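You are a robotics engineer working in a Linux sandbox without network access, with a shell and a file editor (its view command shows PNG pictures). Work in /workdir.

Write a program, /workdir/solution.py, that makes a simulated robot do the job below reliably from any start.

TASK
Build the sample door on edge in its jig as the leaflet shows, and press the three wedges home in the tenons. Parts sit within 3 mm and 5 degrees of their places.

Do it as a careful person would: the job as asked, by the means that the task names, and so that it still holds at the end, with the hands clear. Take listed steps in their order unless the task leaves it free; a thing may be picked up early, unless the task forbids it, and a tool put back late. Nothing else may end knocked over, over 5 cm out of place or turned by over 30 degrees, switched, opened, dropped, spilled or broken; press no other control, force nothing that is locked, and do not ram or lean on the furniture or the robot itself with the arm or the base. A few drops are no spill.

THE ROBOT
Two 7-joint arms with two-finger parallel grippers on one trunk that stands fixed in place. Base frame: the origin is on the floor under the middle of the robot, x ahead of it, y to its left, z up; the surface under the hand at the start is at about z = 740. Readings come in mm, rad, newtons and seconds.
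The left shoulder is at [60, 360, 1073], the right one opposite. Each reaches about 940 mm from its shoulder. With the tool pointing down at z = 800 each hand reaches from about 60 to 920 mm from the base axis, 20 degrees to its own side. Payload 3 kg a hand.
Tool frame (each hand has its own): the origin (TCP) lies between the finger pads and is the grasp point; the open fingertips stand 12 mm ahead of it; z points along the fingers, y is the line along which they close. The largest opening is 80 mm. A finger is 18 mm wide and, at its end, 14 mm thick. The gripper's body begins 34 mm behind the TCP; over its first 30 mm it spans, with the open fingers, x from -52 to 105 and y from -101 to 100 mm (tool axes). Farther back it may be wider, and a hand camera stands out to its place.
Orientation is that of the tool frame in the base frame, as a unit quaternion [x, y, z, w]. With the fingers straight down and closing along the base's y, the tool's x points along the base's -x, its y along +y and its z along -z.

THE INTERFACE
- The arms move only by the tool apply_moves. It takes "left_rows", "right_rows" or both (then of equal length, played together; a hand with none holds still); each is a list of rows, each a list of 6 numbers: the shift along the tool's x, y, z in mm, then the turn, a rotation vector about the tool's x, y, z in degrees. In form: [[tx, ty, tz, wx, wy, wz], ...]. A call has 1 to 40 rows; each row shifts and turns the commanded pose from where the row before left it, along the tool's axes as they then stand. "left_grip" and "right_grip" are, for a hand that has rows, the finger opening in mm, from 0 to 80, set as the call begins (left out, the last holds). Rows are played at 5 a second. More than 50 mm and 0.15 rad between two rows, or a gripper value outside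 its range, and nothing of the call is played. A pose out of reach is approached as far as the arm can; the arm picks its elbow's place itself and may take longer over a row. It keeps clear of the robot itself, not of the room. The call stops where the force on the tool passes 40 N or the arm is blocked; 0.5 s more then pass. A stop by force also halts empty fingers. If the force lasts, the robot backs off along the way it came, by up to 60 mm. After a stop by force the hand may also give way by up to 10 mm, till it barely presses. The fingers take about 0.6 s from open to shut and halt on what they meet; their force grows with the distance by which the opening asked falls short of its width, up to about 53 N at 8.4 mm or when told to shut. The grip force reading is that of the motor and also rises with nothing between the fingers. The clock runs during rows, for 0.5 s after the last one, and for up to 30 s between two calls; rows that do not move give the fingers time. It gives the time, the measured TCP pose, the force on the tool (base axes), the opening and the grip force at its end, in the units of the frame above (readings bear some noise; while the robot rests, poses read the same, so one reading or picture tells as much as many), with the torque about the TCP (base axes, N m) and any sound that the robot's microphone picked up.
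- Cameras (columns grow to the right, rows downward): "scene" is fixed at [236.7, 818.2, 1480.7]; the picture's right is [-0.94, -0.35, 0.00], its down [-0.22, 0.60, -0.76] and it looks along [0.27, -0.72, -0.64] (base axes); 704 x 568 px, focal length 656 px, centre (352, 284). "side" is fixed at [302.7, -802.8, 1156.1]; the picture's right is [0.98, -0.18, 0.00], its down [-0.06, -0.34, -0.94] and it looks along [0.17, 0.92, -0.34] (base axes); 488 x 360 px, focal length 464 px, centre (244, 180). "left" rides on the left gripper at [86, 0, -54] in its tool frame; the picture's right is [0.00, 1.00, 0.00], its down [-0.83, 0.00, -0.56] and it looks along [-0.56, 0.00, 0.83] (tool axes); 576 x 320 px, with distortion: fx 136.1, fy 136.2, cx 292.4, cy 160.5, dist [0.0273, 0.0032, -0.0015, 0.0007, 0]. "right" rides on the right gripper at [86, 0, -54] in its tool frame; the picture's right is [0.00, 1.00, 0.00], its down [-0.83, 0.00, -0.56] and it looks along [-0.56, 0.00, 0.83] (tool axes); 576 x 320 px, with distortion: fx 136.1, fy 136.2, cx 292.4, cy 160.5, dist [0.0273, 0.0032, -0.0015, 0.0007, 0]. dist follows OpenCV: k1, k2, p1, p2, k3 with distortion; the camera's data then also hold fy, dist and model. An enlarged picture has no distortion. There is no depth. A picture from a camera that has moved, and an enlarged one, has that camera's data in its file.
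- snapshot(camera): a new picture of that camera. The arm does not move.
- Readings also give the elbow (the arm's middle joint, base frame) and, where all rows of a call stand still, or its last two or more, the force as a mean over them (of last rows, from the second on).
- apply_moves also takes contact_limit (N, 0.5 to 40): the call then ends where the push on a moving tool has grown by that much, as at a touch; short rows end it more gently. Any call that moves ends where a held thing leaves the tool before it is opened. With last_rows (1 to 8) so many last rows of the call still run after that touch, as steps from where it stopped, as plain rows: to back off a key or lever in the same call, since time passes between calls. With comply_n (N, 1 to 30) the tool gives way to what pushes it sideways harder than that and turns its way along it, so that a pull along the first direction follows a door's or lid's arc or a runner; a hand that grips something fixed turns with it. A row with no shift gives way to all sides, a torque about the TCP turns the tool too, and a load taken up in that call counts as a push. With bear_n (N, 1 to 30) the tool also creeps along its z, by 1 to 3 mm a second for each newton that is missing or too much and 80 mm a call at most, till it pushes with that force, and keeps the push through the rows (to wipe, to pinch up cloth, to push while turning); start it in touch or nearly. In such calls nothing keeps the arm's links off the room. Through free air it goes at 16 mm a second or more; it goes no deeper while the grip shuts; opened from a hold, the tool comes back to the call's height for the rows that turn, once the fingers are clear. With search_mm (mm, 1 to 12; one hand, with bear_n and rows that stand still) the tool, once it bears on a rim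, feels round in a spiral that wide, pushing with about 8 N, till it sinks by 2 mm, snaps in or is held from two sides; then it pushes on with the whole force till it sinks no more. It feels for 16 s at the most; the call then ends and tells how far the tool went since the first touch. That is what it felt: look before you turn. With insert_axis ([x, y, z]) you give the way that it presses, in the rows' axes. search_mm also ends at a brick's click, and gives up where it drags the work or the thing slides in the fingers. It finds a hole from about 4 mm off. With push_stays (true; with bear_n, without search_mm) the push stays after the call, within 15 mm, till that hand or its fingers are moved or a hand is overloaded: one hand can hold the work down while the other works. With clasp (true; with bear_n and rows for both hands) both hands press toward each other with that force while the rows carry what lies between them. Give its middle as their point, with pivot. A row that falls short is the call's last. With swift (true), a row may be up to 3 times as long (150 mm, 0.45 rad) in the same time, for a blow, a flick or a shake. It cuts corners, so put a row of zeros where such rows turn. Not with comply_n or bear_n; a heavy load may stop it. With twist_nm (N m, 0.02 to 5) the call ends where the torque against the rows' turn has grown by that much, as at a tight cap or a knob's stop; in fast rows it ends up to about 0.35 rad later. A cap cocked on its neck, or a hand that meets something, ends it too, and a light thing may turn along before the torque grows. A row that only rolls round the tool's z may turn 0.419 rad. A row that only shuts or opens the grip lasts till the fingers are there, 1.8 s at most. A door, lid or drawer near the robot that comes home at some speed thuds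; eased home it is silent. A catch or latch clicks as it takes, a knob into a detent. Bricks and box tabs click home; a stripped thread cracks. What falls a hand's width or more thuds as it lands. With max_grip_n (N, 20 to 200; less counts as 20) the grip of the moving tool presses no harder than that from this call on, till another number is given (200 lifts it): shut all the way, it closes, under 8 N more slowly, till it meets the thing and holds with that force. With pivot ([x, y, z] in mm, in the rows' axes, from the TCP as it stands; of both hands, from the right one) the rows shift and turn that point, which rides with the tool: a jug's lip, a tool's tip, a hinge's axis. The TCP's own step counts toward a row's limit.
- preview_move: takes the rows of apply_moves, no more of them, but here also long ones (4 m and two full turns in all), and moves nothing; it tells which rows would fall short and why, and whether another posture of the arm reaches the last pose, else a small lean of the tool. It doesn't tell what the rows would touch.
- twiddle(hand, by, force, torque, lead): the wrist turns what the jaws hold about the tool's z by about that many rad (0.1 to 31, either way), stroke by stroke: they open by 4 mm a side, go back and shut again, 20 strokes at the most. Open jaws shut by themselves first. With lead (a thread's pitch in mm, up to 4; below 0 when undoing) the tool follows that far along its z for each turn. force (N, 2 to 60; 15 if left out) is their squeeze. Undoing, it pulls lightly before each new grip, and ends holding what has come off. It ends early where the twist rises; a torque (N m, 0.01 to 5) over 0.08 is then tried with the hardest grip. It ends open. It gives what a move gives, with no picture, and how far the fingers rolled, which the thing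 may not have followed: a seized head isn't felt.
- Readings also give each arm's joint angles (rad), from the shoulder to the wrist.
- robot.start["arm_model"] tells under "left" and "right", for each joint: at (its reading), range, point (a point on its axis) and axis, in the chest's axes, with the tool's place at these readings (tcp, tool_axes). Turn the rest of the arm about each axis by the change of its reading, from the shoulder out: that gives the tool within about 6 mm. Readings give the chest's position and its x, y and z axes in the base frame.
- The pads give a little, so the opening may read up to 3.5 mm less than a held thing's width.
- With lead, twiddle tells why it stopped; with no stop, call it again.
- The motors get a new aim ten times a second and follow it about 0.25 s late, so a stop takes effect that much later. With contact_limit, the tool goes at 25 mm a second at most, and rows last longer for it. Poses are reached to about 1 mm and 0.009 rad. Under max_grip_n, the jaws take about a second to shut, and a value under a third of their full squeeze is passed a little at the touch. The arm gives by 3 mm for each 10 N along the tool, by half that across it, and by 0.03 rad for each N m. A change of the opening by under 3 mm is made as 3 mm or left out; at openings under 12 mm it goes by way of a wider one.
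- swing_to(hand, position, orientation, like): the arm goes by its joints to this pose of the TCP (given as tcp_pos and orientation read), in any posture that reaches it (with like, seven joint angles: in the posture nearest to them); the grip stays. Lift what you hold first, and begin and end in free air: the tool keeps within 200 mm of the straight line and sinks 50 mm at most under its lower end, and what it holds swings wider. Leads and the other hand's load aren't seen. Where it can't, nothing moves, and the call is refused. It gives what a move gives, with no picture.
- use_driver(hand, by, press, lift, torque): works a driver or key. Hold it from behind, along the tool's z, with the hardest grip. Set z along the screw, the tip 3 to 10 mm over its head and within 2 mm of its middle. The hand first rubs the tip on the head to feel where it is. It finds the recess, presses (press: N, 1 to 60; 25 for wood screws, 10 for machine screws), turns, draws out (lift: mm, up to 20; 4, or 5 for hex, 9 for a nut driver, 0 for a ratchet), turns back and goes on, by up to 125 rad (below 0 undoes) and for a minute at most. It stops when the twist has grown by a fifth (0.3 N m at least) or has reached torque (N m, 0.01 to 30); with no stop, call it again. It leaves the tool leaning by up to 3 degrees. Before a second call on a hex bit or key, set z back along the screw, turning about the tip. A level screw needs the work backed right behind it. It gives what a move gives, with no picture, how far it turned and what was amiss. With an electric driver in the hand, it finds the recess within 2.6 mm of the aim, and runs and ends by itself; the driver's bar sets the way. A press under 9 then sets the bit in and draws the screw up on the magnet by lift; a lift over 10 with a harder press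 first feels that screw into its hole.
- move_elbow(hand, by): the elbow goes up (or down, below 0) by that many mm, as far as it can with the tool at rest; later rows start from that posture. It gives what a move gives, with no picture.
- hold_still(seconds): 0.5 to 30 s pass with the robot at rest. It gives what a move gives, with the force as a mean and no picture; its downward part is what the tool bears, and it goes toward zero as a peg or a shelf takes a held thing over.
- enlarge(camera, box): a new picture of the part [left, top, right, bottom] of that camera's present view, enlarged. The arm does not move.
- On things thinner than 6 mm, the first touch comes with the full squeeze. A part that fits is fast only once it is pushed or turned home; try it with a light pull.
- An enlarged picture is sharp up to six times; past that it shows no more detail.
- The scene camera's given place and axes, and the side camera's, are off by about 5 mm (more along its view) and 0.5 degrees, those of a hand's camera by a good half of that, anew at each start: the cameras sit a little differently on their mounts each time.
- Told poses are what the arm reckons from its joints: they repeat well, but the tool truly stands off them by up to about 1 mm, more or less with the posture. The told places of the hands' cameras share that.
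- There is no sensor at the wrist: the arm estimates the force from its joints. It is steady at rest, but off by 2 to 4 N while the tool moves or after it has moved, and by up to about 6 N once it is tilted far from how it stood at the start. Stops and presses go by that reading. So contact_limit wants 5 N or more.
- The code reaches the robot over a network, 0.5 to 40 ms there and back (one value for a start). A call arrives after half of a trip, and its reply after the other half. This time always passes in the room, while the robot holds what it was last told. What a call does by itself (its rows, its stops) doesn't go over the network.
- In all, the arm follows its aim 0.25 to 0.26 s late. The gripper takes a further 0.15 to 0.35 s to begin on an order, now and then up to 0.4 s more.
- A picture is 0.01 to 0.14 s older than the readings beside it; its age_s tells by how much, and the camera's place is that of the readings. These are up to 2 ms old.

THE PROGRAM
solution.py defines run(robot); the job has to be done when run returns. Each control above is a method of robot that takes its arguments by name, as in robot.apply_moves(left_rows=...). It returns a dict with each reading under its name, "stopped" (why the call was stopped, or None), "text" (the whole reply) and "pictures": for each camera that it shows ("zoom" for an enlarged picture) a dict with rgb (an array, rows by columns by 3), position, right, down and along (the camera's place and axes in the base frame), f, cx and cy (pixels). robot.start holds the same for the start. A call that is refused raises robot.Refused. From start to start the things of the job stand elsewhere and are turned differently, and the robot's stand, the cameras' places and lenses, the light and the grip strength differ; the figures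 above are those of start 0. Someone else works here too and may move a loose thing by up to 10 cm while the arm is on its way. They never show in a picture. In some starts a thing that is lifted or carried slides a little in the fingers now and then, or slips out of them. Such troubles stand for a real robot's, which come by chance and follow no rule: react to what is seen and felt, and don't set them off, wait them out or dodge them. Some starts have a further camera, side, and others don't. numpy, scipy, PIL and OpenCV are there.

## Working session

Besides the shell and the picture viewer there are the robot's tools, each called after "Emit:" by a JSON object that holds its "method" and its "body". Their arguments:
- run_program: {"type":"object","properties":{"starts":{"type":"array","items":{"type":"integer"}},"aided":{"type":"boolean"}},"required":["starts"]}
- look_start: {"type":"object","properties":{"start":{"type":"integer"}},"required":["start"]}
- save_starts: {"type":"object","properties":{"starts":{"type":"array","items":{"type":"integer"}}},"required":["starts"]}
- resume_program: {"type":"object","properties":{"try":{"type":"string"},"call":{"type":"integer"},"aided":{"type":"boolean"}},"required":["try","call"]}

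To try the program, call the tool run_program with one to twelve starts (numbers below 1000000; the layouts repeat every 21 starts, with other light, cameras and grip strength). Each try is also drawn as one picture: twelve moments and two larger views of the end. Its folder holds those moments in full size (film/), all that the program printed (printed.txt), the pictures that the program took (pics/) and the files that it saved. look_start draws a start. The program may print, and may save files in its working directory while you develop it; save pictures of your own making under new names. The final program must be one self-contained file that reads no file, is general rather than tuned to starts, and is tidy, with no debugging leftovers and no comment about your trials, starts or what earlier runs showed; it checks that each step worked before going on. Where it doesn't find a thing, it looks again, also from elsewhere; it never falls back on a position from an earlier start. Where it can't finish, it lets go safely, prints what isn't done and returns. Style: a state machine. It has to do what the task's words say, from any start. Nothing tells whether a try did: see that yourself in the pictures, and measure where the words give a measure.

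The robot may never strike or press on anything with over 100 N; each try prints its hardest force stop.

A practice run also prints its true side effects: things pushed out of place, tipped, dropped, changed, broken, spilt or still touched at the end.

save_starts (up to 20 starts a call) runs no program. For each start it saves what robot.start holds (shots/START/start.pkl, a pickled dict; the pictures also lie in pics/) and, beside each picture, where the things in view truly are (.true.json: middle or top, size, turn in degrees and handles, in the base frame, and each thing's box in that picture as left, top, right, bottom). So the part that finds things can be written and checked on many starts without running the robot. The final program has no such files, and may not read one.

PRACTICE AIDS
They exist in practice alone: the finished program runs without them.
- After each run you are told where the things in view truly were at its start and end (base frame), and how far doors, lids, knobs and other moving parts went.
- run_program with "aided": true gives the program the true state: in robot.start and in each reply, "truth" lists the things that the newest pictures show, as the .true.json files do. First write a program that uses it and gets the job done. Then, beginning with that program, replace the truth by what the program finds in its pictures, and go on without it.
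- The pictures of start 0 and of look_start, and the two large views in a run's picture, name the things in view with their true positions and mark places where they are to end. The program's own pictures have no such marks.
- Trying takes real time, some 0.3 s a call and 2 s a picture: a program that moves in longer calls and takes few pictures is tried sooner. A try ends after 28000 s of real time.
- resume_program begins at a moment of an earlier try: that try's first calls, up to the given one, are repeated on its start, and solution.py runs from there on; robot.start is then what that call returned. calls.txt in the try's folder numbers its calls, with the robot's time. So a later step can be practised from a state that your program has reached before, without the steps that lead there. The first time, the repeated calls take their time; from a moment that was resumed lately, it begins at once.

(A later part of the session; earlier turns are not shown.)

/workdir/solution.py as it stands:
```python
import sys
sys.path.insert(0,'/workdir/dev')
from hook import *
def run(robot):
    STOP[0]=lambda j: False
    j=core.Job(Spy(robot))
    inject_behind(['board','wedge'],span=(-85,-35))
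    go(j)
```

```bash
cd /workdir; ls; wc -l src/*; cat build.sh
```

```text
build.sh
core.py
data
dev
pics
runs
shots
solution.py
src
src_ctx10
src_ctx11
src_ctx5
src_ctx8
src_ctx9
start0
    18 src/00_head.py
   269 src/10_geometry.py
   111 src/20_models.py
   253 src/30_vision.py
   189 src/40_arm.py
   385 src/50_finding.py
    92 src/55_grasps.py
   271 src/60_cell.py
   449 src/70_hands.py
   239 src/80_door.py
   324 src/90_job.py
  2600 total
#!/bin/bash
# ./build.sh -> core.py (library for dev) ; ./build.sh final -> solution.py
cd /workdir
cat src/*.py > core.py
if [ "$1" = final ]; then grep -v '^\s*note(' core.py > solution.py; fi
```

```bash
cd /workdir; cat src/00_head.py src/10_geometry.py src/20_models.py
```

```text
"""Build the sample door on edge in its jig and press the three wedges home.

The parts are known solids.  They are found by carving a voxel volume out of hand-camera
pictures and are then placed exactly by fitting their edges.  A state machine follows the
leaflet: hinge stile, three rails, red, white and red boards, lock stile, wedges.

Units are mm and rad unless a name says degrees.  Poses are 4 x 4 matrices; a twist is a
shift followed by a rotation vector.
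"""
import functools
import itertools

import cv2
import numpy as np
from scipy import ndimage
from scipy.spatial import ConvexHull
from scipy.spatial.transform import Rotation


# ---------------------------------------------------------------- poses and solids

X, Y, Z = np.eye(3)


def first(pair):
    return pair[0]


def unit(v):
    v = np.asarray(v, float)
    return v / np.maximum(np.linalg.norm(v, axis=-1, keepdims=True), 1e-12)


def frame(axes=None, place=(0, 0, 0)):
    pose = np.eye(4)
    if axes is not None:
        pose[:3, :3] = axes
    pose[:3, 3] = place
    return pose


def shift(x=0.0, y=0.0, z=0.0):
    return frame(None, (x, y, z))


def rotation(vector):
    return cv2.Rodrigues(np.array(vector, float))[0]


def rotation_vector(axes):
    return Rotation.from_matrix(axes).as_rotvec()


def turn(axis, degrees):
    return frame(rotation(np.asarray(axis) * np.radians(degrees)))


HALF_TURNS = [np.eye(4)] + [turn(axis, 180) for axis in (Z, X, Y)]


def inverse(pose):
    return np.linalg.inv(pose)


def moved(pose, points):
    return np.asarray(points, float) @ pose[:3, :3].T + pose[:3, 3]


def offset(poses, vectors):
    """The pose, or stack of poses, shifted by these vectors."""
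    poses = np.array(poses, float)
    poses[..., :3, 3] += vectors
    return poses


def raised(poses, height):
    return offset(poses, np.multiply.outer(height, Z))


def from_twist(twist):
    return frame(rotation(twist[3:]), twist[:3])


def to_twist(pose):
    return np.r_[pose[:3, 3], rotation_vector(pose[:3, :3])]


def adjoint(pose):
    """Maps a small twist in the pose's own axes to one about the base's origin."""
    out = np.zeros((6, 6))
    out[:3, :3] = out[3:, 3:] = pose[:3, :3]
    out[:3, 3:] = np.cross(pose[:3, 3], pose[:3, :3].T).T
    return out


def apart(a, b):
    """Distance in mm and angle in degrees between two poses."""
    cosine = (np.trace(a[:3, :3].T @ b[:3, :3]) - 1) / 2
    return np.linalg.norm(a[:3, 3] - b[:3, 3]), np.degrees(np.arccos(np.clip(cosine, -1, 1)))


def between(a, b, step, degrees, count=1):
    """Poses along the straight way from a (left out) to b, at least count of them."""
    distance, angle = apart(a, b)
    count = int(max(count, np.ceil(distance / step), np.ceil(angle / degrees)))
    spin = rotation_vector(a[:3, :3].T @ b[:3, :3])
    return [frame(a[:3, :3] @ rotation(spin * t), a[:3, 3] + (b[:3, 3] - a[:3, 3]) * t)
            for t in np.arange(1, count + 1) / count]


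def block(x0, x1, y0, y1, z0, z1):
    return np.array(list(itertools.product((x0, x1), (y0, y1), (z0, z1))), float)


def loft(*levels):
    """Corners of stacked rectangles, each given as z, x0, x1, half its depth in y."""
    return np.array([(x, y, z) for z, x0, x1, half in levels
                     for x in (x0, x1) for y in (-half, half)], float)


def mirrored(pieces, axis):
    flip = np.where(np.arange(3) == axis, -1, 1)
    return list(pieces) + [piece * flip for piece in pieces]


def as_box(corners, pose=None):
    """A box as one row: middle, half sizes, axes."""
    pose = np.eye(4) if pose is None else pose
    low, high = corners.min(0), corners.max(0)
    return np.r_[moved(pose, (low + high) / 2), (high - low) / 2, pose[:3, :3].ravel()]


def moved_boxes(pose, boxes):
    """The boxes as seen from outside the pose; for a stack of poses, a stack of such sets."""
    axes, place = pose[..., None, :3, :3], pose[..., None, :3, 3]
    middles = (axes @ boxes[..., :3, None])[..., 0] + place
    turned = (axes @ boxes[..., 6:].reshape(*boxes.shape[:-1], 3, 3)).reshape(*middles.shape[:-1], 9)
    return np.concatenate([middles, np.broadcast_to(boxes[..., 3:6], middles.shape), turned], -1)


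def grown(boxes, margin):
    return boxes + np.r_[np.zeros(3), np.full(3, margin), np.zeros(9)]


def rod_box(a, b, radius):
    """A box round the line from a to b; for rows of points, rows of boxes."""
    along = unit(b - a)
    side = unit(np.cross(along, np.where(np.abs(along[..., 2:]) < 0.9, Z, X)))
    halves = np.linalg.norm(b - a, axis=-1, keepdims=True) / 2 * Z + (radius, radius, 0)
    axes = np.stack([side, np.cross(along, side), along], -1).reshape(*along.shape[:-1], 9)
    return np.concatenate([(a + b) / 2, halves, axes], -1)


def box_gaps(ours, theirs, far=60.0):
    """Lower bounds of the gaps between two sets of boxes, up to far; below 0 they overlap."""
    gaps = np.full((len(ours), len(theirs)), far)
    axes_a, axes_b = ours[:, 6:].reshape(-1, 3, 3), theirs[:, 6:].reshape(-1, 3, 3)
    reach_a = np.einsum("nij,nj->ni", np.abs(axes_a), ours[:, 3:6])
    reach_b = np.einsum("nij,nj->ni", np.abs(axes_b), theirs[:, 3:6])
    near = True
    for k in range(3):
        near = near & (np.abs(theirs[:, k] - ours[:, k, None]) < reach_a[:, k, None] + (reach_b[:, k] + far))
    i, j = np.nonzero(near)
    if len(i):
        back = axes_a[i].transpose(0, 2, 1)
        rel, t = back @ axes_b[j], (back @ (theirs[j, :3] - ours[i, :3])[..., None])[..., 0]
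        mag, a, b = np.abs(rel), ours[i, 3:6], theirs[j, 3:6]
        face_a = np.abs(t) - a - (mag @ b[..., None])[..., 0]
        face_b = np.abs((t[:, None] @ rel)[:, 0]) - b - (a[:, None] @ mag)[:, 0]
        u, v = [1, 2, 0], [2, 0, 1]
        edge = (np.abs(t[:, v, None] * rel[:, u] - t[:, u, None] * rel[:, v])
                - a[:, u, None] * mag[:, v] - a[:, v, None] * mag[:, u]
                - b[:, None, u] * mag[:, :, v] - b[:, None, v] * mag[:, :, u])
        length = np.sqrt(np.maximum(1 - rel ** 2, 1e-9))
        edge = np.where(length > 0.05, edge / length, -1e9).reshape(-1, 9)
        gaps[i, j] = np.minimum(far, functools.reduce(np.maximum, [*face_a.T, *face_b.T, *edge.T]))
    return gaps


def least_gaps(sets, obstacles, far=60.0):
    """For each set in a stack of sets of boxes, its least gap to the obstacles."""
    parts = np.array_split(sets, 1 + sets[..., 0].size // 3000)
    gaps = [box_gaps(part.reshape(-1, 15), obstacles, far).min(1, initial=far) for part in parts]
    return np.concatenate(gaps).reshape(sets.shape[:2]).min(1, initial=far)


def rays_into_boxes(origin, rays, boxes):
    """How far each ray goes until it enters one of the boxes."""
    if not len(boxes):
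        return np.full(len(rays), np.inf)
    axes = boxes[:, 6:].reshape(-1, 3, 3)
    start = np.einsum("ki,kij->jk", origin - boxes[:, :3], axes)
    enter, leave = -np.inf, np.inf
    for j in range(3):
        rate = axes[:, :, j] @ rays.T
        rate = 1 / np.where(np.abs(rate) < 1e-9, 1e-9, rate)
        middle, spread = -start[j, :, None] * rate, boxes[:, 3 + j, None] * np.abs(rate)
        enter, leave = np.maximum(enter, middle - spread), np.minimum(leave, middle + spread)
    return np.where((enter < leave) & (enter > 0), enter, np.inf).min(0)


class Shape:
    """A solid made of convex pieces, with points along its edges and boxes round it."""

    def __init__(self, pieces, colour, boxes=None, lines=(), spacing=5.0):
        self.pieces, self.colour, self.point_weight = pieces, colour, min(spacing / 5, 1)
        corners = np.vstack(pieces)
        self.low, self.high = corners.min(0), corners.max(0)
        self.length_axis = np.eye(3)[(self.high - self.low).argmax()]
        self.corners = block(*np.column_stack([self.low, self.high]).ravel())
        self.boxes = np.array([as_box(corners)] if boxes is None else boxes)
        faces, segments = zip(*map(self.faces_and_edges, pieces))
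        most = max(map(len, faces))
        self.planes = np.array([np.vstack([f] + [f[:1]] * (most - len(f))) for f in faces])
        points, tangents = self.along_edges(sum(segments, []), spacing)
        keep = self.on_crease(points, tangents)
        self.points, self.tangents = points[keep], tangents[keep]
        if len(lines):
            points, tangents = self.along_edges(np.asarray(lines, float), spacing)
            self.points = np.vstack([self.points, points])
            self.tangents = np.vstack([self.tangents, tangents])
        self.symmetries = [pose for pose in HALF_TURNS if np.abs(self.outside(moved(pose, self.points))).max() < 0.1]
        self.flips = []
        for pose in HALF_TURNS:
            if not any(np.allclose(pose, flip @ same) for flip in self.flips for same in self.symmetries):
                self.flips.append(pose)

    def outline(self):
        """The same solid without its colour, which is hard to tell in the shade of a hand."""
        return Shape(self.pieces, None, self.boxes, spacing=max(2, (self.high - self.low).max() / 60))

    @staticmethod
    def faces_and_edges(corners):
        hull = ConvexHull(corners)
        edges = [corners[sorted(set(hull.simplices[i]) & set(hull.simplices[j]))]
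                 for i, near in enumerate(hull.neighbors) for j in near
                 if i < j and hull.equations[i, :3] @ hull.equations[j, :3] < 0.999]
        return np.unique(hull.equations.round(6), axis=0), edges

    @staticmethod
    def along_edges(segments, spacing):
        points, tangents = [], []
        for a, b in segments:
            length = np.linalg.norm(b - a)
            if length > 2.5:
                count = int(max(length / spacing, min(length / 2, 8), 1))
                points.append(a + np.outer((np.arange(count) + 0.5) / count, b - a))
                tangents.append(np.tile((b - a) / length, (count, 1)))
        points, tangents = np.vstack(points), np.vstack(tangents)
        once = np.sort(np.unique(points.round(1), axis=0, return_index=True)[1])
        return points[once], tangents[once]

    def on_crease(self, points, tangents):
        """True where the solid does not simply lie on one side of the point, or all round it."""
        u = unit(np.cross(tangents, (0.31, 0.57, 0.76)))
        v = np.cross(tangents, u)
        count = sum(self.outside(points + 0.2 * (np.cos(a) * u + np.sin(a) * v)) < 0
                    for a in np.arange(24) * np.pi / 12)
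        return (np.abs(count - 12) > 1) & (count < 23)

    def lattice(self, margin):
        """Points that fill the shape's boxes, grown by the margin."""
        pitch = 9 if (self.high - self.low).max() > 60 else 2.5
        return np.array([box[:3] + point for box in self.boxes for point in itertools.product(
            *(np.linspace(-half, half, 2 + int(half / pitch)) for half in box[3:6] + margin))])

    def core(self):
        """Points well inside the solid."""
        points = self.lattice(-2.5)
        return points[self.outside(points) < -0.9]

    def outside(self, points):
        """Roughly how far the points lie outside the solid; below 0 they are inside."""
        return (self.planes[..., :3] @ points.T + self.planes[..., 3:]).max(1).min(0)

    def cast(self, origin, rays):
        """How far each ray goes until it enters the solid."""
        rate = (self.planes[..., :3] @ rays.T).astype(np.float32)
        height = (self.planes[..., :3] @ origin + self.planes[..., 3]).astype(np.float32)
        rate[rate == 0] = 1e-9
        way = -height[..., None] / rate
        enter = np.where(rate < 0, way, 0).max(1)
        leave = np.where(rate > 0, way, np.inf).min(1)
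        return np.where(enter < leave, enter, np.inf).min(0)


# ---------------------------------------------------------------- the kit, the bench and the hand
# A part's x runs along the door, its y through the door and its z upward, as it sits when built.

PITCH, SLOT, GROOVE = 132.0, 4.9, 6.0       # between rails; half width and depth of the grooves
JIG_FLOOR, STILE_HALF = 8.0, 18.0
RAIL_HALF, SHOULDER_LOW, SHOULDER_HIGH, FORK_DEPTH = 88.5, -69.5, 50.5, 18.0
BOARD_HALF, WEDGE_HALF = 21.7, 19.0
SHEET_RUN, SHEET_RISE, SHEET_HALF = 151.0, 265.0, 210.0
SHEET_LEAN = turn(Y, np.degrees(np.arctan2(SHEET_RUN, SHEET_RISE)))
STILES, RAILS = ("hinge stile", "lock stile"), ("lock rail", "end rail")


def family(name):
    return name.split()[-1]


def jig_shape():
    walls = mirrored(mirrored([block(45, 180, 11.5, 40, JIG_FLOOR, 26)], 1)
                     + [block(160.7, 180, -11.5, 11.5, JIG_FLOOR, 26)], 0)
    pieces = [block(-180, 180, -40, 40, 0, JIG_FLOOR)] + walls
    return Shape(pieces, "grey", [as_box(piece) for piece in pieces], spacing=7)


def stand_shape(half_x, half_y, height, slots=()):
    rims = [[(x + a * 5, b * 11.6, height), (x + c * 5, d * 11.6, height)] for x in slots
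            for a, b, c, d in ((-1, -1, 1, -1), (1, -1, 1, 1), (1, 1, -1, 1), (-1, 1, -1, -1))]
    return Shape([block(-half_x, half_x, -half_y, half_y, 0, height)], "grey", lines=rims, spacing=7)


def stile_shape(through):
    """The hinge stile is grooved on top; the lock stile underneath, and its mortises go through."""
    low, high = (GROOVE - 18, 18) if through else (-18, 18 - GROOVE)
    core = [block(11.5, PITCH - 11.5, -SLOT, SLOT, low, high),
            block(PITCH + 11.5, 144.4, -SLOT, SLOT, low, high), block(144.4, 160, -SLOT, SLOT, -18, 18)]
    floor = [] if through else [block(-160, 160, -SLOT, SLOT, -18, -3)]
    cheeks = mirrored([block(-160, 160, SLOT, 11, -18, 18)], 1)
    return Shape(cheeks + mirrored(core, 0) + floor, "wood", spacing=7)


def rail_shape(both_grooves):
    """An end rail is grooved on its +x side, the lock rail on both sides."""
    root = RAIL_HALF - FORK_DEPTH
    pieces = mirrored([block(-18, 18, SLOT, 11, SHOULDER_LOW, SHOULDER_HIGH)], 1) + [
        block(-18 + GROOVE * both_grooves, 18 - GROOVE, -SLOT, SLOT, SHOULDER_LOW, SHOULDER_HIGH),
        loft((SHOULDER_LOW, -11, 11, 4.5), (-85.5, -11, 11, 4.5), (-RAIL_HALF, -9.2, 9.2, 4.5)),
        block(-11, 11, -4.5, 4.5, SHOULDER_HIGH, root)]
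    pieces += mirrored([loft((root, 2.2, 11, 4.5), (84.6, 4.2, 11, 4.5), (RAIL_HALF, 4.75, 9, 4.5))], 0)
    boxes = [as_box(block(-18, 18, -11, 11, SHOULDER_LOW, SHOULDER_HIGH)),
             as_box(block(-11, 11, -4.5, 4.5, -RAIL_HALF, RAIL_HALF))]
    return Shape(pieces, "wood", boxes)


def board_shape(colour):
    """A box with all its edges bevelled."""
    core = block(-51.2, 51.2, -2.3, 2.3, 2.2 - BOARD_HALF, BOARD_HALF - 2.2)
    return Shape([np.vstack([core + 2.2 * np.sign(core) * axis for axis in (X, Y, Z)])], colour)


def wedge_shape():
    return Shape([loft((-WEDGE_HALF, -2.2, 2.2, 3.6), (-17.7, -2.5, 2.5, 4.3), (17.4, -6.85, 6.85, 4.3),
                       (WEDGE_HALF, -6.25, 6.25, 3.8))], "brown", spacing=3)


def leaflet_shape():
    """The leaning sheet and its prop; the origin is the middle of its foot, x leads away from the reader."""
    run, rise, depth, half = SHEET_RUN, SHEET_RISE, 193.0, SHEET_HALF
    sheet = np.array([(x + dx, y, z) for x, z in ((0, 0), (run, rise)) for dx in (0, 1) for y in (-half, half)])
    boxes = [as_box(block(0, 12, -half, half, 0, np.hypot(run, rise)), SHEET_LEAN),
             as_box(block(20, depth, -half, half, 0, 4)),
             as_box(block(run - 60, depth - 25, -half, half, 0, 110)),
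             as_box(block(run - 20, run + 35, -half, half, 110, 220))]
    return Shape([sheet], "white", boxes, spacing=10)


SHAPES = {"hinge stile": stile_shape(False), "lock stile": stile_shape(True),
          "end rail": rail_shape(False), "lock rail": rail_shape(True),
          "red board": board_shape("red"), "white board": board_shape("white"),
          "wedge": wedge_shape(),
          "jig": jig_shape(), "rail stand": stand_shape(130, 58, 24, (-35, 35, 105)),
          "wedge stand": stand_shape(75, 25, 16), "board rack": stand_shape(131, 68, 16),
          "leaflet": leaflet_shape()}

# The fixtures are screwed to the bench.  Its frame lies under the jig's middle, x across the jig.
BENCH_HEIGHT = 740.0
FIXTURES = {"jig": turn(Z, 90), "rail stand": shift(-45, 290), "wedge stand": shift(-40, 405),
            "board rack": shift(-45, -300)}
BENCH_TOP = block(-255, 345, -1500, 480, -40, 0)
SURROUNDINGS = np.array([as_box(BENCH_TOP), as_box(block(345, 500, -1500, 1500, -700, 1500)),
                         as_box(block(-255, 345, -1500, -530, 0, 35)),
                         as_box(block(110, 345, -1500, -640, 0, 280)),
                         as_box(block(-255, 500, 720, 1500, -700, 1500))])
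WORK_AREA = block(-345, 375, -530, 560, 0, 0)
RACK_SLOTS = [shift(44 * i - 110, 0, 5 + BOARD_HALF) @ turn(Z, 90) for i in range(6)]
WEDGE_SLOTS = [shift(48 * i - 48, 0, 4 + WEDGE_HALF) @ turn(Z, 90) for i in range(3)]

# The hand in its tool frame: body, flange, wrist, side box, camera and the camera's stalk.
HAND_BODY = np.array([as_box(block(-21, 21, -103, 103, -110, -34)), as_box(block(-33, 33, -33, 33, -110, -91)),
                      as_box(block(-46, 46, -103, 103, -155, -109)), as_box(block(-50, 50, -50, 50, -295, -155)),
                      as_box(block(-54, -27, -17, 17, -85, -45)),
                      as_box(block(-13.5, 13.5, -14, 14, -14, 13), shift(92.5, 0, -66) @ turn(Y, -34)),
                      rod_box(np.array([85.0, 0, -72]), np.array([25.0, 0, -99]), 7)])
FINGERS = np.array([as_box(piece) for piece in mirrored(
    [block(-9.3, 9.3, 0, 14.7, -6, 12), block(-10, 10, 7, 20, -16, -6), block(-11, 11, 10, 26.5, -34, -16)], 1)])


def hand_boxes(opening):
    """Boxes round the hand at that opening; for several openings, a stack of such sets."""
    boxes = np.tile(np.vstack([FINGERS, HAND_BODY]), (*np.shape(opening), 1, 1))
    boxes[..., :len(FINGERS), 1] += np.multiply.outer(opening, np.sign(FINGERS[:, 1]) / 2)
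    return boxes
```

```bash
cd /workdir; cat -n src/55_grasps.py; cat src/60_cell.py
```

```text
     1	
     2	# ---------------------------------------------------------------- grasps
     3	
     4	# Where the fingers may pinch each family of parts: closing axis, width, places.
     5	STILE_SITES = [(x, 0, 0) for x in (0, -20, 20, -45, 45, -70, 70, -95, 95, -115, 115, -148, 148)]
     6	RAIL_SITES = [(0, 0, z) for z in (-57, -35, -10, 15, 38)]
     7	TENON_SITES = [(0, 0, 64), (0, 0, -80)]     # no edge of a pad may lie along the fork's root, where it can catch
     8	SITES = {"stile": [(Y, 22, STILE_SITES + [(x, 0, 9) for x, _, _ in STILE_SITES]), (Z, 36, STILE_SITES)],
     9	         "rail": [(X, 36, RAIL_SITES), (Y, 22, RAIL_SITES), (Y, 9, TENON_SITES), (X, 22, TENON_SITES)],
    10	         "board": [(Y, 9, [(x, 0, z) for x in (0, -8, 8, -16, 16, -24, 24, -40, 40) for z in (-13, 13)]),
    11	                   (Z, 43.4, [(x, 0, 0) for x in (0, -20, 20, -40, 40)])],
    12	         "wedge": [(Y, 8.6, [(0, 0, z) for z in (13, 8, 0, -11)]), (X, 13.9, [(0, 0, 11)])]}
    13	PAD = np.array([(x, 0, z) for x in np.linspace(-7.5, 7.5, 5) for z in np.linspace(-3.5, 10.5, 5)])
    14	PAD_MIDDLE = 3.5
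    15	SIGHT = unit((-86, 0, 54 + PAD_MIDDLE))     # from the hand's camera to the pads
    16	
    17	
    18	def along_z(poses, distance):
    19	    return offset(poses, poses[..., :3, 2] * distance)
    20	
    21	
    22	class Grasps:
    23	    """Tool poses in a part's frame before and after the fingers shut, widths, and costs for weak holds.
    24	
    25	    The two poses differ where the hand comes rolled, so that the fingers turn the part to lie flat on them.
    26	    """
    27	
    28	    def __init__(self, poses, holds, widths, costs):
    29	        self.poses, self.holds, self.widths, self.costs = poses, holds, widths, costs
    30	
    31	    def __getitem__(self, index):
    32	        return Grasps(self.poses[index], self.holds[index], self.widths[index], self.costs[index])
    33	
    34	
    35	def pad_shares(shape, poses, axis, width):
    36	    """How much of the worse pad lies on the part."""
    37	    points, closing = posed_points(poses, PAD), poses[:, None, :3, 1]
    38	    shares = []
    39	    for side in (1, -1):
    40	        way = (side * width / 2 - points @ axis) / (closing @ axis)
    41	        inside = shape.outside((points + way[..., None] * closing).reshape(-1, 3)) < 0
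    42	        shares.append(inside.reshape(len(poses), -1).mean(1))
    43	    return np.min(shares, axis=0)
    44	
    45	
    46	@functools.cache
    47	def grasps_of(name, rolls=(0,)):
    48	    shape, sets = SHAPES[name], []
    49	    for (axis, width, places), roll in itertools.product(SITES[family(name)], rolls):
    50	        across = np.roll(axis, 1)
    51	        turns = np.array([frame(np.column_stack([np.cross(side * axis, across), side * axis, across])) @ turn(Y, angle)
    52	                          @ shift(z=-PAD_MIDDLE - back) for side in (1, -1) for angle in range(0, 360, 15)
    53	                          for back in ((0, 3.5, 7) if roll == 0 else (0, 2, 4, 6, 8))])
    54	        holds, poses = (np.vstack([shift(*place) @ turn(shape.length_axis, angle) @ turns for place in places])
    55	                        for angle in (0, roll))
    56	        share = pad_shares(shape, poses, axis, width - (2.0 if shape.colour == "wood" else 6.0))
    57	        boxes = moved_boxes(holds, hand_boxes(width + 6))
    58	        good = ((share > 0.23) & (least_gaps(boxes[:, :len(FINGERS)], shape.boxes) > 0.9)
    59	                & (least_gaps(boxes[:, len(FINGERS):], shape.boxes) > 4))
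    60	        lever = np.linalg.norm(holds[:, :3, 3], axis=1) * (0.016 if family(name) == "stile" else 0.006)
    61	        costs = lever ** 2 + 2.5 * (1 - share) ** 2 + abs(roll) / 10
    62	        if name == "wedge":     # seen end on, it shows too little; held by its edges, its tip has to stay free
    63	            costs += 200 * np.maximum(np.abs(holds[:, 2, :3] @ SIGHT) - 0.8, 0) ** 2
    64	            costs += 15 * axis[0] * np.maximum(holds[:, 2, 2], 0)
    65	        sets.append((poses[good], holds[good], np.full(good.sum(), width + 0.3 * abs(roll)), costs[good]))
    66	    return Grasps(*map(np.concatenate, zip(*sets)))
    67	
    68	
    69	def way_in(tools):
    70	    """Unit vectors along which the open hand comes to a grasp: along its fingers and from above."""
    71	    closing = tools[..., :3, 1]
    72	    return unit(unit(closing * closing[..., 2:] - Z) + tools[..., :3, 2])
    73	
    74	
    75	def free_grasps(pose, grasps, obstacles):
    76	    """For each grasp of a part that lies in that pose: its cost, infinite if blocked, and the opening to come with."""
    77	    tools = pose @ grasps.poses
    78	    costs, openings = np.full(len(tools), np.inf), np.zeros(len(tools))
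    79	    left = np.flatnonzero(tools[:, 2, 2] < -0.1)
    80	    for play, need, cost in ((13, 4, 0), (7, 3, 0.5), (3.5, 1.5, 1.5), (1.2, 0.4, 4)):
    81	        opening = np.minimum(grasps.widths[left] + 2 * play, 80)
    82	        boxes = moved_boxes(tools[left], hand_boxes(opening))
    83	        body = least_gaps(boxes[:, len(FINGERS):], obstacles, 15)
    84	        fingers = least_gaps(boxes[:, :len(FINGERS)], obstacles, 5)
    85	        free = (body > 3) & (fingers > min(need, 1.5))
    86	        for back in (15, 35, 60):
    87	            before = offset(tools[left[free]], -back * way_in(tools[left[free]]))
    88	            free[free] = least_gaps(moved_boxes(before, hand_boxes(opening[free])), obstacles, 5) > need
    89	        costs[left[free]] = (cost + 0.1 * (15 - body) + 0.1 * (5 - fingers))[free]
    90	        openings[left[free]] = opening[free]
    91	        left = left[~free & (body > 3)]
    92	    return costs + grasps.costs + 1.5 * (1 + tools[:, 2, 2]), openings

# ---------------------------------------------------------------- the robot in its workplace

STATIONS = ({"left": (((-230, 90, 330), (-30, 40)), ((80, 380, 310), (60, 200)), ((-200, 430, 330), (-20, 330))),
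             "right": (((-20, -40, 350), (20, -20)), ((60, -300, 320), (20, -60)), ((-220, -330, 330), (-60, -200)))},
            {"left": (((90, 100, 340), (60, 0)), ((-60, 280, 330), (0, 300)), ((160, 450, 340), (150, 330))),
             "right": (((-250, -120, 330), (-80, 0)), ((110, -150, 350), (70, -60)), ((-40, -430, 330), (0, -300)))})


class Cell:
    """The robot, the things round it and the plain means to move and look among them."""

    def __init__(self, robot):
        self.robot, self.sounds, self.chance = robot, "", np.random.default_rng(0)
        self.arms = [Arm(name, robot.start) for name in ("left", "right")]
        self.bench, self.things = None, []
        self.latest = None      # the part that a hand last went for

    def other(self, arm):
        return self.arms[arm is self.arms[0]]

    def take(self, reply):
        self.sounds += str(reply.get("heard", ""))
        for arm in self.arms:
            arm.read(reply)
            if arm.held:
                arm.held.pose = arm.tool @ arm.grip
        return reply["stopped"]

    def room(self, skip=()):
        """Boxes round the furniture and round all things but the skipped and the held ones."""
        if self.bench is None:
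            return np.array([as_box(block(0, 1500, -1500, 1500, 0, BENCH_HEIGHT + 60))])
        held = [arm.held for arm in self.arms]
        return np.vstack([moved_boxes(self.bench, SURROUNDINGS)]
                         + [thing.boxes() for thing in self.things if thing not in skip and thing not in held])

    def room_for(self, arm, skip=()):
        """What the arm has to keep clear of once the other one rests."""
        other = self.other(arm)
        resting = grown(other.boxes(raised(other.rest, -50), other.rest_joints), 20)
        return np.vstack([self.room(skip), resting, arm.base_box()])

    def obstacles(self, arm, skip=()):
        other = self.other(arm)
        load = [other.held.boxes()] if other.held and other.held not in (*skip, arm.held) else []
        return np.vstack([self.room(skip), other.boxes(), arm.base_box(), *load])

    # -- moving

    @staticmethod
    def rows(poses):
        twists = [to_twist(inverse(a) @ b) for a, b in zip(poses, poses[1:])]
        return [[*map(float, twist[:3]), *map(float, np.degrees(twist[3:]))] for twist in twists]

    def follow(self, arm, poses, **options):
        """Take the tool through the poses.  Returns why it stopped, or None."""
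        rows = self.rows([arm.tool, *poses])
        for k in range(0, len(rows), 40):
            stopped = self.take(self.robot.apply_moves(**{arm.name + "_rows": rows[k:k + 40]}, **options))
            for holder in self.arms:
                if holder.held and (holder.opening < 3 or holder is arm and "left the tool" in str(stopped)):
                    thing, holder.held = holder.held, None
                    raise Lost(f"the {thing.name} has left the fingers")
            if stopped:
                return stopped
        return None

    def straight(self, arm, tool, step=20.0, **options):
        return self.follow(arm, between(arm.tool, tool, step, step / 4), **options)

    def set_grip(self, arm, opening, **options):
        return self.follow(arm, [arm.tool], **{arm.name + "_grip": float(opening)}, **options)

    def way_to(self, arm, tool, joints):
        """Poses that lead round all obstacles to the tool pose and that the arm says it can follow, or None."""
        for path in itertools.islice(arm.routes(joints, self.obstacles(arm), tool is arm.rest), 8):
            poses = [arm.tool]
            for pose, following in zip(path, path[1:]):
                distance, angle = apart(poses[-1], following)
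                if distance > (30 if arm.held else 42) or angle > 7.5 or len(poses) == 1:
                    poses += between(poses[-1], pose, 45, 8)
            poses += between(poses[-1], tool, 15, 4)
            rows = self.rows([poses[i] for i in np.linspace(0, len(poses) - 1, min(len(poses), 41)).astype(int)])
            text = self.robot.preview_move(**{arm.name + "_rows": rows})["text"]
            if "every row is in reach" in text:
                return poses[1:]
            note(f"preview {arm.name} {len(poses)} {text[:250]}")
        return None

    def try_travel(self, arm, tool):
        """Go to a pose in free air.  False if the hand does not get there.

        If need be, the other arm is sent away, or an empty hand goes by its resting place.
        """
        joints, strain = arm.postures(tool)
        if not np.isfinite(strain[0]):
            return False
        poses, other = self.way_to(arm, tool, joints[0]), self.other(arm)
        if poses is None and tool is not arm.rest:
            if not other.held and next(arm.routes(joints[0], self.room_for(arm)), None) is not None and self.park(other):
                poses = self.way_to(arm, tool, joints[0])
            if poses is None and not arm.held and not arm.resting() and self.try_travel(arm, arm.rest):
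                poses = self.way_to(arm, tool, joints[0])
        if poses is None:
            note(f"no way for {arm.name}")
            return False
        stopped = self.follow(arm, poses)
        if stopped:
            raise Trouble(f"the {arm.name} hand was stopped on its way: {stopped}")
        distance, angle = apart(arm.tool, tool)
        note(f"travel {arm.name} left {distance:.1f} {angle:.1f} joints {arm.joints} planned {joints[0]}", quiet=distance < 8 and angle < 3)
        if distance > 8 or angle > 3:
            return False
        sunk = -np.diff(arm.forward([joints[0], arm.joints])[1][:, 3, 2])[0]
        if sunk > 20:
            self.take(self.robot.move_elbow(hand=arm.name, by=float(sunk)))
            note(f"elbow {arm.name} up {sunk:.0f} joints {arm.joints} planned {joints[0]}", quiet=True)
        if distance > 1.5 or angle > 0.6:
            self.straight(arm, tool)
        return True

    def travel(self, arm, tool):
        if not self.try_travel(arm, tool):
            raise Trouble(f"the {arm.name} hand does not get to its next place")

    def park(self, arm):
        """Send an arm to its resting place.  False if it is there already."""
        if arm.resting():
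            return False
        if not self.try_travel(arm, arm.rest):
            self.try_travel(self.other(arm), self.other(arm).rest)
            self.travel(arm, arm.rest)
        return True

    # -- looking

    def shoot(self, arm, points, fineness, most=4):
        """Enlarged pictures that cover the points at about that many mm a pixel."""
        camera = arm.camera
        local = moved(inverse(arm.tool @ arm.mount @ camera.pose), points)
        pixels = camera.pixels(local)
        inside = (local[:, 2] > 25) & (pixels > 0).all(1) & (pixels < camera.size * (1, 0.9)).all(1)
        if not inside.any():
            return []
        pixels, depth = pixels[inside], np.median(local[inside, 2])
        low, high = pixels.min(0) - 4, pixels.max(0) + 4
        zoom = np.clip(depth / camera.lens[0, 0] / fineness, 1, 6)
        while True:
            counts = np.ceil((high - low) * zoom / camera.size - 0.02).astype(int)
            cells = np.unique(((pixels - low) / (high - low) * counts).astype(int), axis=0)
            if len(cells) <= most:
                break
            zoom *= 0.93
        half = camera.size / np.clip((camera.size * counts / (high - low)).min(), 1, 6) / 2
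        blockers = np.vstack([moved_boxes(arm.tool, hand_boxes(arm.opening - 1.5)), self.other(arm).boxes()])
        blockers = np.delete(blockers, [11, 12], 0)     # the camera itself and its stalk
        station, views = Posed(), []
        for cell in cells:
            middle = np.clip(low + (cell + 0.5) * (high - low) / counts, half, camera.size - half)
            box = np.rint([*(middle - half), *(middle + half)]).astype(int).tolist()
            picture = self.robot.enlarge(camera=arm.name, box=box)["pictures"]["zoom"]
            views.append(View(picture, arm.tool @ arm.mount, camera, station, blockers))
        return views

    def viewpoints(self, arm, target, eyes):
        """Tool poses with the camera at one of the eyes and the target well in its picture, and their costs."""
        turns = np.array([(turn(Z, yaw) @ turn(Y, pitch) @ turn(X, roll) @ DOWN)[:3, :3] for yaw, pitch, roll
                          in itertools.product(range(0, 360, 20), (-30, -15, 0, 15, 30), (-20, 0, 20))])
        tools, costs = [], []
        for eye, cost in eyes:
            sight = (target - eye) @ (turns @ arm.mount[:3, :3])
            across, down = (sight[:, :2] / np.maximum(sight[:, 2:], 1)).T
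            for i in np.flatnonzero((np.abs(across) < 0.7) & (down > -0.7) & (down < 0.05)):
                tools.append(frame(turns[i], eye - turns[i] @ arm.mount[:3, 3]))
                costs.append(cost + across[i] ** 2 + 2 * (down[i] + 0.3) ** 2 + 2 * (1 + turns[i, 2, 2]))
        return np.array(tools).reshape(-1, 4, 4), np.array(costs)

    def aim(self, arm, target, eyes, wanted=None):
        """Bring the camera to the best of the eyes, [(place, cost)], from which it sees the wanted points."""
        tools, costs = self.viewpoints(arm, target, eyes)
        if not len(tools):
            return False
        joints, strain = arm.postures(tools)
        costs = costs + strain + 0.25 * np.abs(joints - arm.joints).max(1)
        obstacles, hiding, ranked = self.obstacles(arm), self.other(arm).boxes(), []
        for i in np.argsort(costs)[:400]:
            if not np.isfinite(costs[i]) or len(ranked) > 2 and costs[i] > min(ranked)[0]:
                break
            if arm.gaps(tools[i], obstacles, None, arm.load(), joints[i])[0] > 22:
                hidden = 0.0
                if wanted is not None:
                    eye = (tools[i] @ arm.mount)[:3, 3]
                    boxes = np.vstack([hiding, moved_boxes(tools[i], hand_boxes(arm.opening)[:7])])
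                    hidden = np.mean(rays_into_boxes(eye, unit(wanted - eye), boxes)
                                     < np.linalg.norm(wanted - eye, axis=1) - 3)
                ranked.append((costs[i] + 4 * hidden, i))
        return any(self.try_travel(arm, tools[i]) for _, i in sorted(ranked)[:3])

    def thing(self, name):
        return next(thing for thing in self.things if thing.name == name)

    def all_but(self, thing):
        return [other for other in self.things if other is not thing]

    def area_points(self, area=WORK_AREA):
        low, high = area.min(0), area.max(0)
        return moved(self.bench, [(x, y, 15) for x in np.arange(low[0], high[0], 30)
                                  for y in np.arange(low[1], high[1], 30)])

    def first_look(self):
        """Find the bench, its fixtures and the leaflet from high above."""
        ground = np.array([(x, y, BENCH_HEIGHT) for x in range(250, 1151, 50) for y in range(-650, 651, 50)])
        for arm in self.arms:
            self.straight(arm, raised(arm.tool, max(0, BENCH_HEIGHT + 400 - arm.tool[2, 3])), 35)
        views = []
        for x, y in ((470, 230), (560, 380), (380, 330)):
            for arm in self.arms:
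                self.travel(arm, shift(x, y * arm.side, BENCH_HEIGHT + 400) @ turn(Y, -15) @ DOWN)
            for arm in self.arms:
                new = self.shoot(arm, ground, 1.8, 4)
                arm.camera.balance([view.rgb for view in new])
                views += new
            bench, match = find_bench(views)
            leaflet, leaflet_match = find_leaflet(views, bench)
            note(f"bench {match:.2f} {bench[:3, 3].round()} leaflet {leaflet_match:.2f} {leaflet[:3, 3].round()}")
            if match > 0.4 and leaflet_match > 0.7:
                self.bench = bench
                self.things = [Thing(name, SHAPES[name], bench @ pose) for name, pose in FIXTURES.items()]
                self.things.append(Thing("leaflet", SHAPES["leaflet"], leaflet))
                return views
        raise Trouble("the jig was not found")

    def survey(self, stations, radius=430.0, scatter=0.0):
        """Pictures of the work area from near each arm's stations, given as eye and target on the bench."""
        views, area = [], self.area_points()
        for arm in [arm for arm in self.arms if arm.name in stations]:
            self.park(self.other(arm))
            for eye, target in stations[arm.name]:
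                eye, target = moved(self.bench, [eye, (*target, 0)]) + self.chance.normal(0, scatter, 3) * (1, 1, 0)
                eyes = [(eye + (dx, 0, dz), (abs(dx) + dz) / 100) for dx in (0, -70, 70, -140) for dz in (0, 70)]
                if self.aim(arm, target, eyes):
                    middle = target + (eye - target) * radius / 860
                    views += self.shoot(arm, area[np.linalg.norm((area - middle)[:, :2], axis=1) < radius], radius / 430)
        return views

    def look_round(self, place, scatter):
        """Closer pictures of the bench round a place."""
        x, y, _ = moved(inverse(self.bench), place)
        eyes = [((x + dx, y + dy, 250), (x, y)) for dx, dy in ((-130, 0), (30, -120), (30, 120))]
        return self.survey({"left" if place[1] > 0 else "right": eyes}, 180.0, scatter)

    def calibrate(self, views):
        """Fit the fixtures, the leaflet and the cameras' mounts to the views."""
        priors = {thing: (thing.pose, STANDING) for thing in self.things}
        priors.update({arm.camera: (np.eye(4), MOUNT_ERROR) for arm in self.arms})
        fit(views, self.things, {**priors, **station_priors(views)}, (), (9.0, 4.0, 1.5))
        self.bench = self.thing("jig").pose @ inverse(FIXTURES["jig"])

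    def close_look(self, arm, things, middle, radius, fineness=0.3, most=3):
        """Pictures of as much of the things as lies within the radius of the middle."""
        points = np.vstack([moved(thing.pose, thing.shape.points) for thing in things])
        return self.shoot(arm, points[np.linalg.norm(points - middle, axis=1) < radius], fineness, most)

    def arm_error(self, views, references):
        """Maps true poses to the poses that the arm tells where it took the views."""
        view = views[0]
        fit(views, references, {view.station: (np.eye(4), 2 * ARM_ERROR)}, self.things, (4.0, 2.0, 1.0))
        error = view.told @ view.camera.pose @ inverse(view.pose)
        view.station.pose = np.eye(4)
        return error
```

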